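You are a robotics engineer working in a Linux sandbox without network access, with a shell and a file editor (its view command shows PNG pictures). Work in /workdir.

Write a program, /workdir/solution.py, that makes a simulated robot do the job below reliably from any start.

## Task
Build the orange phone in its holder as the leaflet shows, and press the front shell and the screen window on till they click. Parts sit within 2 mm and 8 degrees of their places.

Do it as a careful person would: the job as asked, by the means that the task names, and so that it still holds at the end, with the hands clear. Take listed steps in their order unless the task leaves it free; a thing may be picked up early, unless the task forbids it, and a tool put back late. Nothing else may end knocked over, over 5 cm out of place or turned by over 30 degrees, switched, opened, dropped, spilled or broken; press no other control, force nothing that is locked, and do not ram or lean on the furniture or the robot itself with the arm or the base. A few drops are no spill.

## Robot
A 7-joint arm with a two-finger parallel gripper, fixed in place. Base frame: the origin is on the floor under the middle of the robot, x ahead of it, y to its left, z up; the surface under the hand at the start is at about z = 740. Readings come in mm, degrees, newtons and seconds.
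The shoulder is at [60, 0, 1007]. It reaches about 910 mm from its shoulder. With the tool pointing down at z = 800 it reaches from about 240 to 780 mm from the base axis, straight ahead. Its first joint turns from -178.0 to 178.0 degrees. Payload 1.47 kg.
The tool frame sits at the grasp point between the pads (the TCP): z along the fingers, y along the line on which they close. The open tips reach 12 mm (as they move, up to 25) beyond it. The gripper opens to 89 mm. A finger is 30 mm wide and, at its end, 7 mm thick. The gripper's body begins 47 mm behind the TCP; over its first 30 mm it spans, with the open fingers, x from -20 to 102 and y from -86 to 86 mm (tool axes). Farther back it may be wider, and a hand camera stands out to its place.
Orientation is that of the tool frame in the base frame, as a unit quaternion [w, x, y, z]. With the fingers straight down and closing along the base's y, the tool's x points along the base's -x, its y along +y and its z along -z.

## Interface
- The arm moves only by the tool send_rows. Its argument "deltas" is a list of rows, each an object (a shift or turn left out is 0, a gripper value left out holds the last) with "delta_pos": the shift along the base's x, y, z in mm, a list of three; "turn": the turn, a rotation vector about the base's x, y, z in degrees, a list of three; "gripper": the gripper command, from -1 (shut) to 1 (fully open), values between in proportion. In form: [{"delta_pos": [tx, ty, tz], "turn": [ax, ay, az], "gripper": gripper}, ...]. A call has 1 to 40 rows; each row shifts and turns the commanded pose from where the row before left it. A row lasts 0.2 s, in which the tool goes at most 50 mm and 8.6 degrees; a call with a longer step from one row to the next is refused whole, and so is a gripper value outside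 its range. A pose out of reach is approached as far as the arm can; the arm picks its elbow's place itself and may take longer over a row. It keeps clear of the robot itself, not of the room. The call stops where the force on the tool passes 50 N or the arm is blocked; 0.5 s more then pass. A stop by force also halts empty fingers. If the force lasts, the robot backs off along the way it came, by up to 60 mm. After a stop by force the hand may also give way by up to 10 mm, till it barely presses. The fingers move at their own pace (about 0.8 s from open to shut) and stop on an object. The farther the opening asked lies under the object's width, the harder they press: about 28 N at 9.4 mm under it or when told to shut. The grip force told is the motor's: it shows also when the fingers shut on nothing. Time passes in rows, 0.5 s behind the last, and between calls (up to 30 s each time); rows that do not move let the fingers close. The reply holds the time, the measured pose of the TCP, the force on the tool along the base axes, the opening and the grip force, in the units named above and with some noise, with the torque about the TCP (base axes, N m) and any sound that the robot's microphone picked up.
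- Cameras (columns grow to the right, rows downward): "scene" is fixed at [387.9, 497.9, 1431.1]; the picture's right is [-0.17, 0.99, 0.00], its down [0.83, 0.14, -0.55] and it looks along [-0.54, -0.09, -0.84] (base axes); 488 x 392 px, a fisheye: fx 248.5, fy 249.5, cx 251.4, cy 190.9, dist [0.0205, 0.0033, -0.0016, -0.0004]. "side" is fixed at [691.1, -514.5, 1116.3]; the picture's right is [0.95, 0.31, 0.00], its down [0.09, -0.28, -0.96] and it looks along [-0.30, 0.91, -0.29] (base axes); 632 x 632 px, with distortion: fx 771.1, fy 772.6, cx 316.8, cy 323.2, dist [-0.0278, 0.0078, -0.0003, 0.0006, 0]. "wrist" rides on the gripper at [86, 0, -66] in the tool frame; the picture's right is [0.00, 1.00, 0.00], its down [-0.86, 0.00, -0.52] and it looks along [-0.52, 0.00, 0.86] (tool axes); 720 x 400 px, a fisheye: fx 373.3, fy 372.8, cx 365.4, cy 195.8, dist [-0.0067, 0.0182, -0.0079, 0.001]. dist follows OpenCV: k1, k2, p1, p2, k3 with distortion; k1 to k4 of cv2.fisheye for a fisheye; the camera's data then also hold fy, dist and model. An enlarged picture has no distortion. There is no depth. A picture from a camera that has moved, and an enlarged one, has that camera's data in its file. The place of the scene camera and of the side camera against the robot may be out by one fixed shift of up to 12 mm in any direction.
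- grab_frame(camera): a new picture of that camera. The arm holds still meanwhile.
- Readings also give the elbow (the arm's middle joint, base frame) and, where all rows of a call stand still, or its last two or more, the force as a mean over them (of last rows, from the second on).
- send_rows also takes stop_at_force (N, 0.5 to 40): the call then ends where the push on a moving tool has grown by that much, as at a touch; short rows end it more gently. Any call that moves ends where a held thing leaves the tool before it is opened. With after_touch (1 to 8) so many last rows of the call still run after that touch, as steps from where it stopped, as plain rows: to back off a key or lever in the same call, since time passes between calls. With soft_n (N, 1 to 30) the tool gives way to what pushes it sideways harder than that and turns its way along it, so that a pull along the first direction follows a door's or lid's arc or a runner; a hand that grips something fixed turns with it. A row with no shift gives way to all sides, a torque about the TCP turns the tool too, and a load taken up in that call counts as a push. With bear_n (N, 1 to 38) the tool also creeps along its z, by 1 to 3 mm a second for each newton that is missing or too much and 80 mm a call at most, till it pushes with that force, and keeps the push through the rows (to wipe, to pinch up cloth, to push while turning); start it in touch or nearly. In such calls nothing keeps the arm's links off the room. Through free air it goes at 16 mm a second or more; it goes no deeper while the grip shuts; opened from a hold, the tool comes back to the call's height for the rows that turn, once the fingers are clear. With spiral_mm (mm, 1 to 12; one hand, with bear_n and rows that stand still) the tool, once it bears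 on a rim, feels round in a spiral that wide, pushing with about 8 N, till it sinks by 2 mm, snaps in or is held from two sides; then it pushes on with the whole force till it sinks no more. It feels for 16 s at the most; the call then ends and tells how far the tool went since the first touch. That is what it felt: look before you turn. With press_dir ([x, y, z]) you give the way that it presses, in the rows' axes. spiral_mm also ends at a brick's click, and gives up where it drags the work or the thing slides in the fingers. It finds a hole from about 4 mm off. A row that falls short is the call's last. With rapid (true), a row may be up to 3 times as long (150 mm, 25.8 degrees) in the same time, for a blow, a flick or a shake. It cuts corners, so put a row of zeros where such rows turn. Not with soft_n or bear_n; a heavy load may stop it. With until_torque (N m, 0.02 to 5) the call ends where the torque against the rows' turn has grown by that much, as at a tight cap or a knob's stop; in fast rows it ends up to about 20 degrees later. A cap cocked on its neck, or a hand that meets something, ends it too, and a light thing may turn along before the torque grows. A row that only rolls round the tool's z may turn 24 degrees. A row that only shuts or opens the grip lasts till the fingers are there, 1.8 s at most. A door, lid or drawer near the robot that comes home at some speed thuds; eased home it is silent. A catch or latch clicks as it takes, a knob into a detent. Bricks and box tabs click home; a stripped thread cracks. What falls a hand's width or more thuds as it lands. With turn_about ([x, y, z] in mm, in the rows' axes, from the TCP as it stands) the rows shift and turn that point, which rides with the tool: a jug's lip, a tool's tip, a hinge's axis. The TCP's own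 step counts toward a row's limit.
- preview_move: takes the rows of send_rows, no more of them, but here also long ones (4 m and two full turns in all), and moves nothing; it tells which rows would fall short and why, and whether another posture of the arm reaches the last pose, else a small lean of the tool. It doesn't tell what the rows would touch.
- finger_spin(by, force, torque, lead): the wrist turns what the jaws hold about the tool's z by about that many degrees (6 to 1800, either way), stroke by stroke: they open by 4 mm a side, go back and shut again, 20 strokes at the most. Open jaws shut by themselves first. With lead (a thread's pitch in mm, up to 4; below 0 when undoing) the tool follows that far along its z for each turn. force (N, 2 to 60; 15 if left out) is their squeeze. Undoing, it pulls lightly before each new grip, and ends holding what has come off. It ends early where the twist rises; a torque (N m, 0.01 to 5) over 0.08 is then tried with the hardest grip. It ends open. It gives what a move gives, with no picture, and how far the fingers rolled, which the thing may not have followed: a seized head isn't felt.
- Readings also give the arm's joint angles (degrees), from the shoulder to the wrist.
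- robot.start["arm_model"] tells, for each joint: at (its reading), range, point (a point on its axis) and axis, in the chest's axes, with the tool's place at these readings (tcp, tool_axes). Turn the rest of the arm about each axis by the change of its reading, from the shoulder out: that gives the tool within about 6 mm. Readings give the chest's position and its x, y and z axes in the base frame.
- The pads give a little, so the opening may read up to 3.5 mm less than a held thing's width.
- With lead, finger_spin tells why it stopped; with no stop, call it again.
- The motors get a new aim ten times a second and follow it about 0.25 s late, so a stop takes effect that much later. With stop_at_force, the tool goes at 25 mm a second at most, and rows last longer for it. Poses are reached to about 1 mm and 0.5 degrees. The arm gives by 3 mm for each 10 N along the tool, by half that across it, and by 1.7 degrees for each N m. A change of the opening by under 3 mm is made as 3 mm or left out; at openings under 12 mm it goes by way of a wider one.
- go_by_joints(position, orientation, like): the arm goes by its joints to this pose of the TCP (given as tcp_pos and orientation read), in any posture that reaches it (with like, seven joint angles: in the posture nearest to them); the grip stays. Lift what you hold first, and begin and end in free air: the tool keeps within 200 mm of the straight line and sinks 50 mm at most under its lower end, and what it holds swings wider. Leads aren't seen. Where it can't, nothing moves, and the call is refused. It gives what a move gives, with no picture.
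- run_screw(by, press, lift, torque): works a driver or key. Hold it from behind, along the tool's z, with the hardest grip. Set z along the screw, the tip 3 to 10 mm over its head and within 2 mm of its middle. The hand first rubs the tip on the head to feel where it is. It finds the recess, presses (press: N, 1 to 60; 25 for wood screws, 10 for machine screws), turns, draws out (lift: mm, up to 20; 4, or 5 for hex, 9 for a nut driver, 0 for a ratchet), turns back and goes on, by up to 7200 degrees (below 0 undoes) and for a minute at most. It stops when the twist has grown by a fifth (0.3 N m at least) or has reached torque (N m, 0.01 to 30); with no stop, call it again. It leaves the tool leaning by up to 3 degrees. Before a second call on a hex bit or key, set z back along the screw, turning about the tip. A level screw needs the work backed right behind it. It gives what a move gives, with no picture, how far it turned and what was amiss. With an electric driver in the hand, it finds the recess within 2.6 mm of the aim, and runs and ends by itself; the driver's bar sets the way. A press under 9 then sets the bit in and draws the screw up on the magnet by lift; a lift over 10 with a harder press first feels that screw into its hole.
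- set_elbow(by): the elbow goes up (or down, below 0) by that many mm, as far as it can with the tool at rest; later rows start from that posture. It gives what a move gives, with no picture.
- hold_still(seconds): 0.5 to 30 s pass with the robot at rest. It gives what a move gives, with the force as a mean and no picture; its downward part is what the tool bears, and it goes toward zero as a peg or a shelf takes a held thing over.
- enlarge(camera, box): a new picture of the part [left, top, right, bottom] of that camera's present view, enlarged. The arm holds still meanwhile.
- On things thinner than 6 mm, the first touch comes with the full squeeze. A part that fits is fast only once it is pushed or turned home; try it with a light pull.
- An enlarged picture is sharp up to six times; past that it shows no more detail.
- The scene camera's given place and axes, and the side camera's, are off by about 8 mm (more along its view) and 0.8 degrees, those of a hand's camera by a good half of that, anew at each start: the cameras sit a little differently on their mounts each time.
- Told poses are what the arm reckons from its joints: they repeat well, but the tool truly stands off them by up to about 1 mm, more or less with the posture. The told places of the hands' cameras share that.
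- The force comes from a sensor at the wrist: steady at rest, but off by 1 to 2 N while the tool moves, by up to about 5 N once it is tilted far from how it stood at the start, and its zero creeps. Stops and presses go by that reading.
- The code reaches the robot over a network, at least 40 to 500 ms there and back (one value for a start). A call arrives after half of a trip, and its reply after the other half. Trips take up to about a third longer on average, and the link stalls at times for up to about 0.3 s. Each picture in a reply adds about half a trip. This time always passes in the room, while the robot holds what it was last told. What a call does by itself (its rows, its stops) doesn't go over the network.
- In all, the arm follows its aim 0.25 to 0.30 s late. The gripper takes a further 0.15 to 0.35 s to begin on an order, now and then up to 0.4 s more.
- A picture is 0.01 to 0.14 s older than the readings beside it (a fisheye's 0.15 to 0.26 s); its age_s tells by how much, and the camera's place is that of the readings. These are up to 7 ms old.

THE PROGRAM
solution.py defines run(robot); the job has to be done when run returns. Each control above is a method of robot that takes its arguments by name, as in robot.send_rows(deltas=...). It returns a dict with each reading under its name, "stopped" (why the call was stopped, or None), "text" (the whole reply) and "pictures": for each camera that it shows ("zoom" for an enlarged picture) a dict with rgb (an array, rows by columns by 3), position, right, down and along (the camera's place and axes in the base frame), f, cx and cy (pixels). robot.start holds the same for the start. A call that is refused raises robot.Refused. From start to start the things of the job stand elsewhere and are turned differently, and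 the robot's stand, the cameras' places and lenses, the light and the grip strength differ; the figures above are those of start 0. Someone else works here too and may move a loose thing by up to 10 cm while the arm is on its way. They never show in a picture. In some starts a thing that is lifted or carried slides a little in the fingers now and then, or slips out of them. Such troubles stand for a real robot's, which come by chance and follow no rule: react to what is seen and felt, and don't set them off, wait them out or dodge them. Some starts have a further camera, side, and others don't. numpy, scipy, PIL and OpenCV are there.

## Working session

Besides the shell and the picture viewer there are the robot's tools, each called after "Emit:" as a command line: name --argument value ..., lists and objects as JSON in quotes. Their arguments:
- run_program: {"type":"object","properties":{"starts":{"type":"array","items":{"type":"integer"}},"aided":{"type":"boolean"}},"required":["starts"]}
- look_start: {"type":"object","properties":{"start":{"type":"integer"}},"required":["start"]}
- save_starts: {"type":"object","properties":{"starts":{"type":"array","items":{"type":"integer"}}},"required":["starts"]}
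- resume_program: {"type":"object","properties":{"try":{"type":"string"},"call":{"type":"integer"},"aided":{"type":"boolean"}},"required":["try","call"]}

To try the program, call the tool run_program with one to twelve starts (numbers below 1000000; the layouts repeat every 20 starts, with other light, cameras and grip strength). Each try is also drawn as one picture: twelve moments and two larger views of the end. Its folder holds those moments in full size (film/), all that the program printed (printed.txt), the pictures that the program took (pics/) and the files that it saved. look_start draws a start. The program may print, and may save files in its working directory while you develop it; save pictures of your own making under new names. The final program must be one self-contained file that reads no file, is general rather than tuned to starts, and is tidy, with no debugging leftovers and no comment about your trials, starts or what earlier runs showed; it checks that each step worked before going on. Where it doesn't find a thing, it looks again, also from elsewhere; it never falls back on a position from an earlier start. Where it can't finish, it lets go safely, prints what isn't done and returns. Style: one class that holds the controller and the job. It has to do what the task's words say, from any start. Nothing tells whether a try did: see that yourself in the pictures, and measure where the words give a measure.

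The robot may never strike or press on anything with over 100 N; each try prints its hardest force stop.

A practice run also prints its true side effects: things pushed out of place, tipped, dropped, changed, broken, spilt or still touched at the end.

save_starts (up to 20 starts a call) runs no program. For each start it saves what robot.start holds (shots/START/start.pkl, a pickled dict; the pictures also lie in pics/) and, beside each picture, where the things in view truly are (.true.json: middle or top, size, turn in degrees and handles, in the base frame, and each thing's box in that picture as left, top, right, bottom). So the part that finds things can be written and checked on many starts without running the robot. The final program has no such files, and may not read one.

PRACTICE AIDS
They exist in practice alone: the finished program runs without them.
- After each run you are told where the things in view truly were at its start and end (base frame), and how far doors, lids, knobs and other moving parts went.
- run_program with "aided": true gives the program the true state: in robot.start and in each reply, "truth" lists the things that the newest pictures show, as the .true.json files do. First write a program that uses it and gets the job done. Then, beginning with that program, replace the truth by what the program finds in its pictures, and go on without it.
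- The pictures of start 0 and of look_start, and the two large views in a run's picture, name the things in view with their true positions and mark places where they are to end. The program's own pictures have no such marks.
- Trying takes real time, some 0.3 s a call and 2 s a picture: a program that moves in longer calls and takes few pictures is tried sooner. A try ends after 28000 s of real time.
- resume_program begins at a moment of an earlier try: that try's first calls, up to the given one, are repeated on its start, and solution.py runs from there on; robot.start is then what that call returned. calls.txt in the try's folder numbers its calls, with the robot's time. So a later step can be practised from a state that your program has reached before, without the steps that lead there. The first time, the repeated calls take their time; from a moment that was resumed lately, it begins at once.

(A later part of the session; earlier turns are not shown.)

View /workdir/v/b.png

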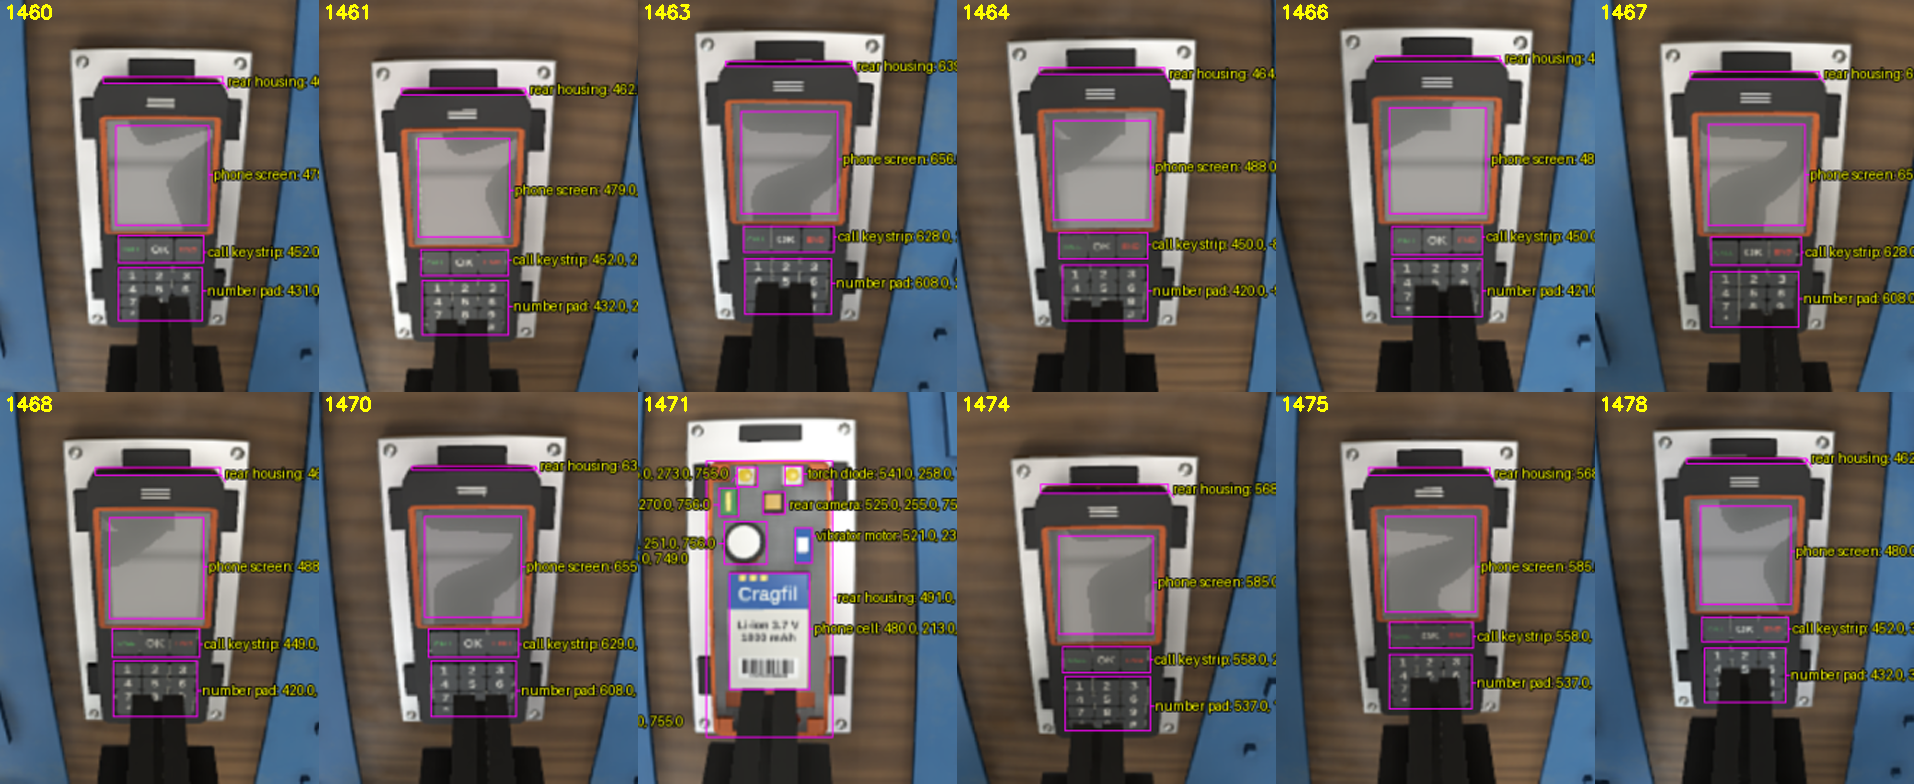

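View /workdir/v/a.png

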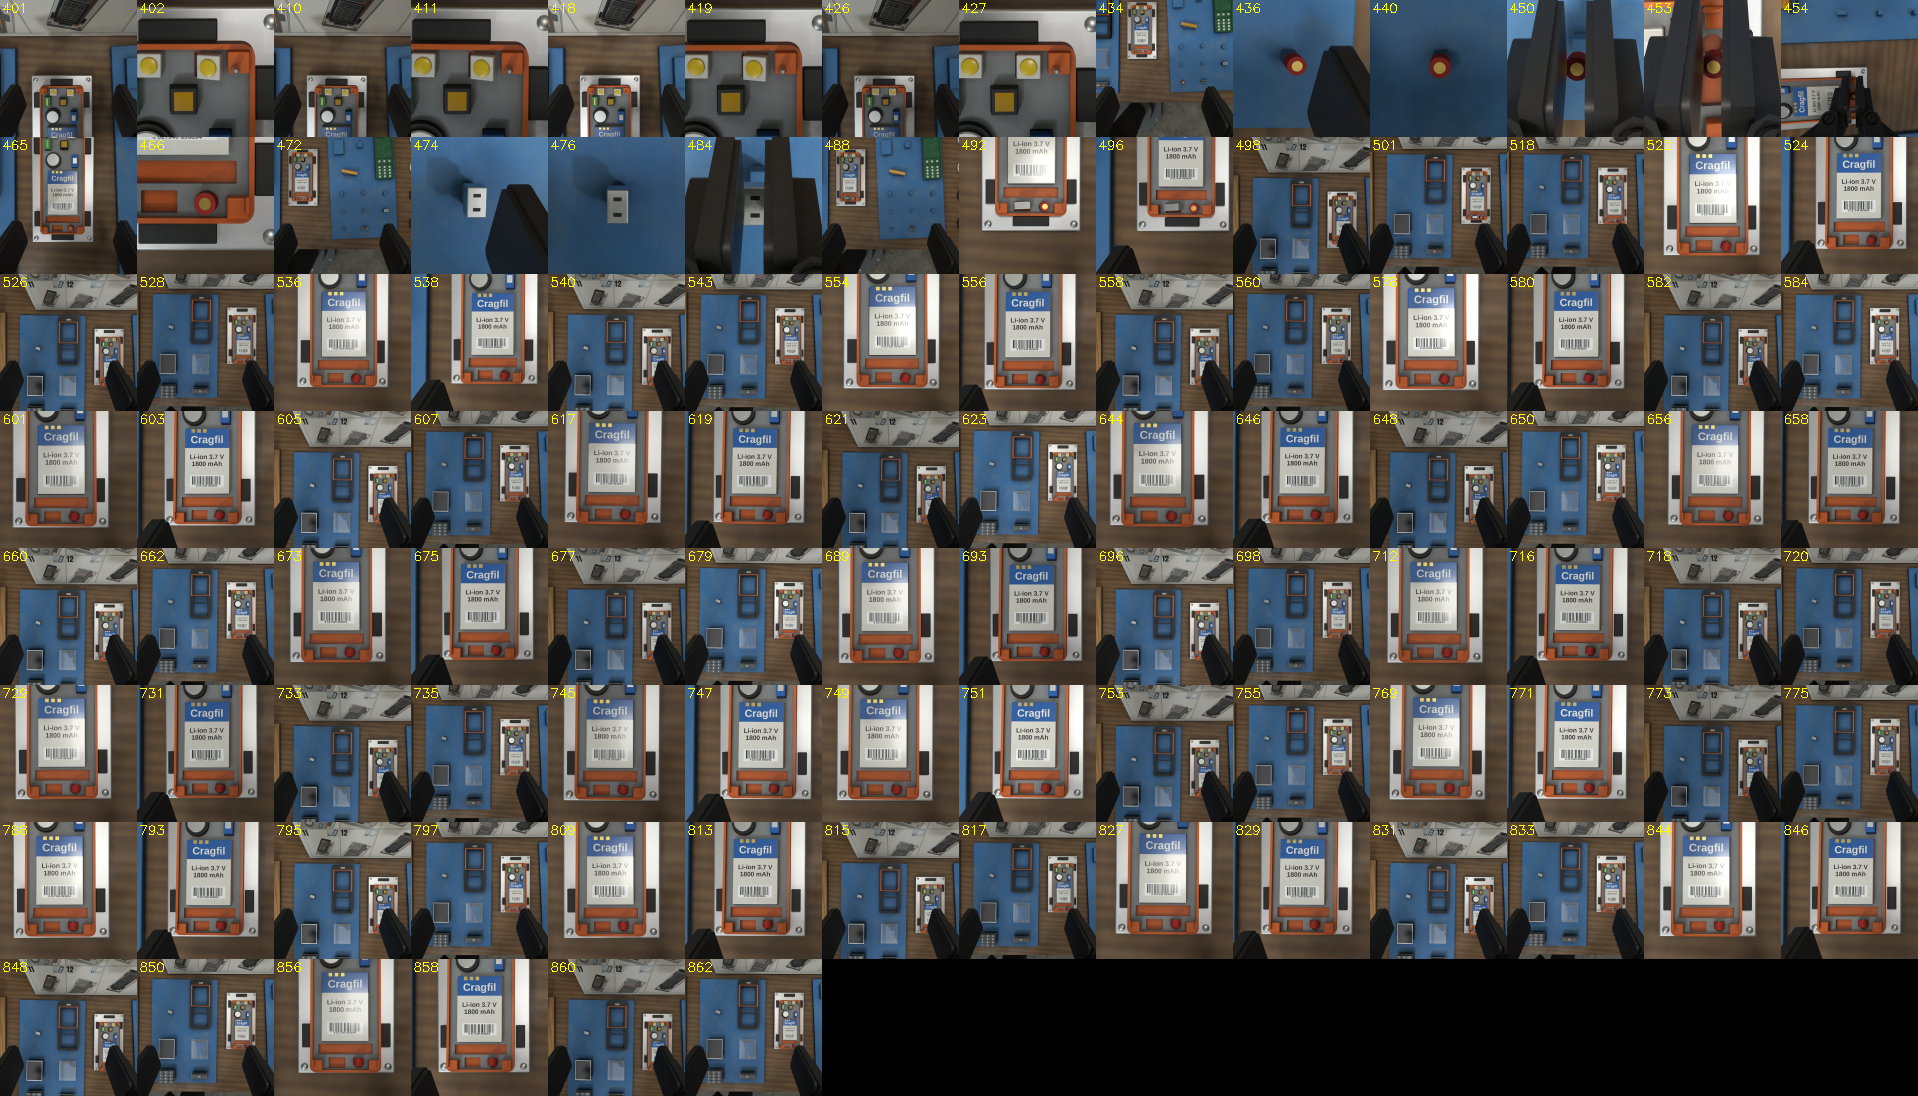

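```bash
cd /workdir; cmp solution.py runs/073_start1478/solution.py && echo "same as tested"; python -m py_compile solution.py && echo compiles; grep -n "^class \|^def run\|print(" solution.py; sed -n '/    def press(self)/,/    def note_way/p' solution.py | grep -n "click\|CLICK"; cat runs/073_*/printed.txt
```

```text
same as tested
compiles
696:class PhoneBuilder:
1322:                    print(f'The {name} is down, but no click was heard.')
1705:        print(f'The {name} {trouble}; looking for it.')
1714:            print('The robot refused a call:', refusal)
1720:            print('Not fitted:', ', '.join(name for name in STEPS if name not in self.fitted))
1731:def run(robot):
2:        """Pushes down harder and harder, giving way sideways, till just past the click or to a limit of force."""
5:            push, last = self.force() - zero, self.clicked
36:        for attempt in range(6 if name in CLICKING else 4):
45:                if name not in CLICKING:
58:            if name in CLICKING and there and proud < 2.4 and not self.clicked:
61:            if name in CLICKING:
62:                sits = there and (self.clicked and proud < 1.8 or attempt > 2 and proud < .5 and aside < 1)
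67:                if name in CLICKING and not self.clicked:
68:                    print(f'The {name} is down, but no click was heard.')
The charging connector did not reach its seat; looking for it.
The housing did not reach its seat; looking for it.
The camera did not reach its seat; looking for it.
The charging connector did not reach its seat; looking for it.
Not fitted: charging connector, aerial, board, earpiece, screen, number pad, call keys, shell, window
```

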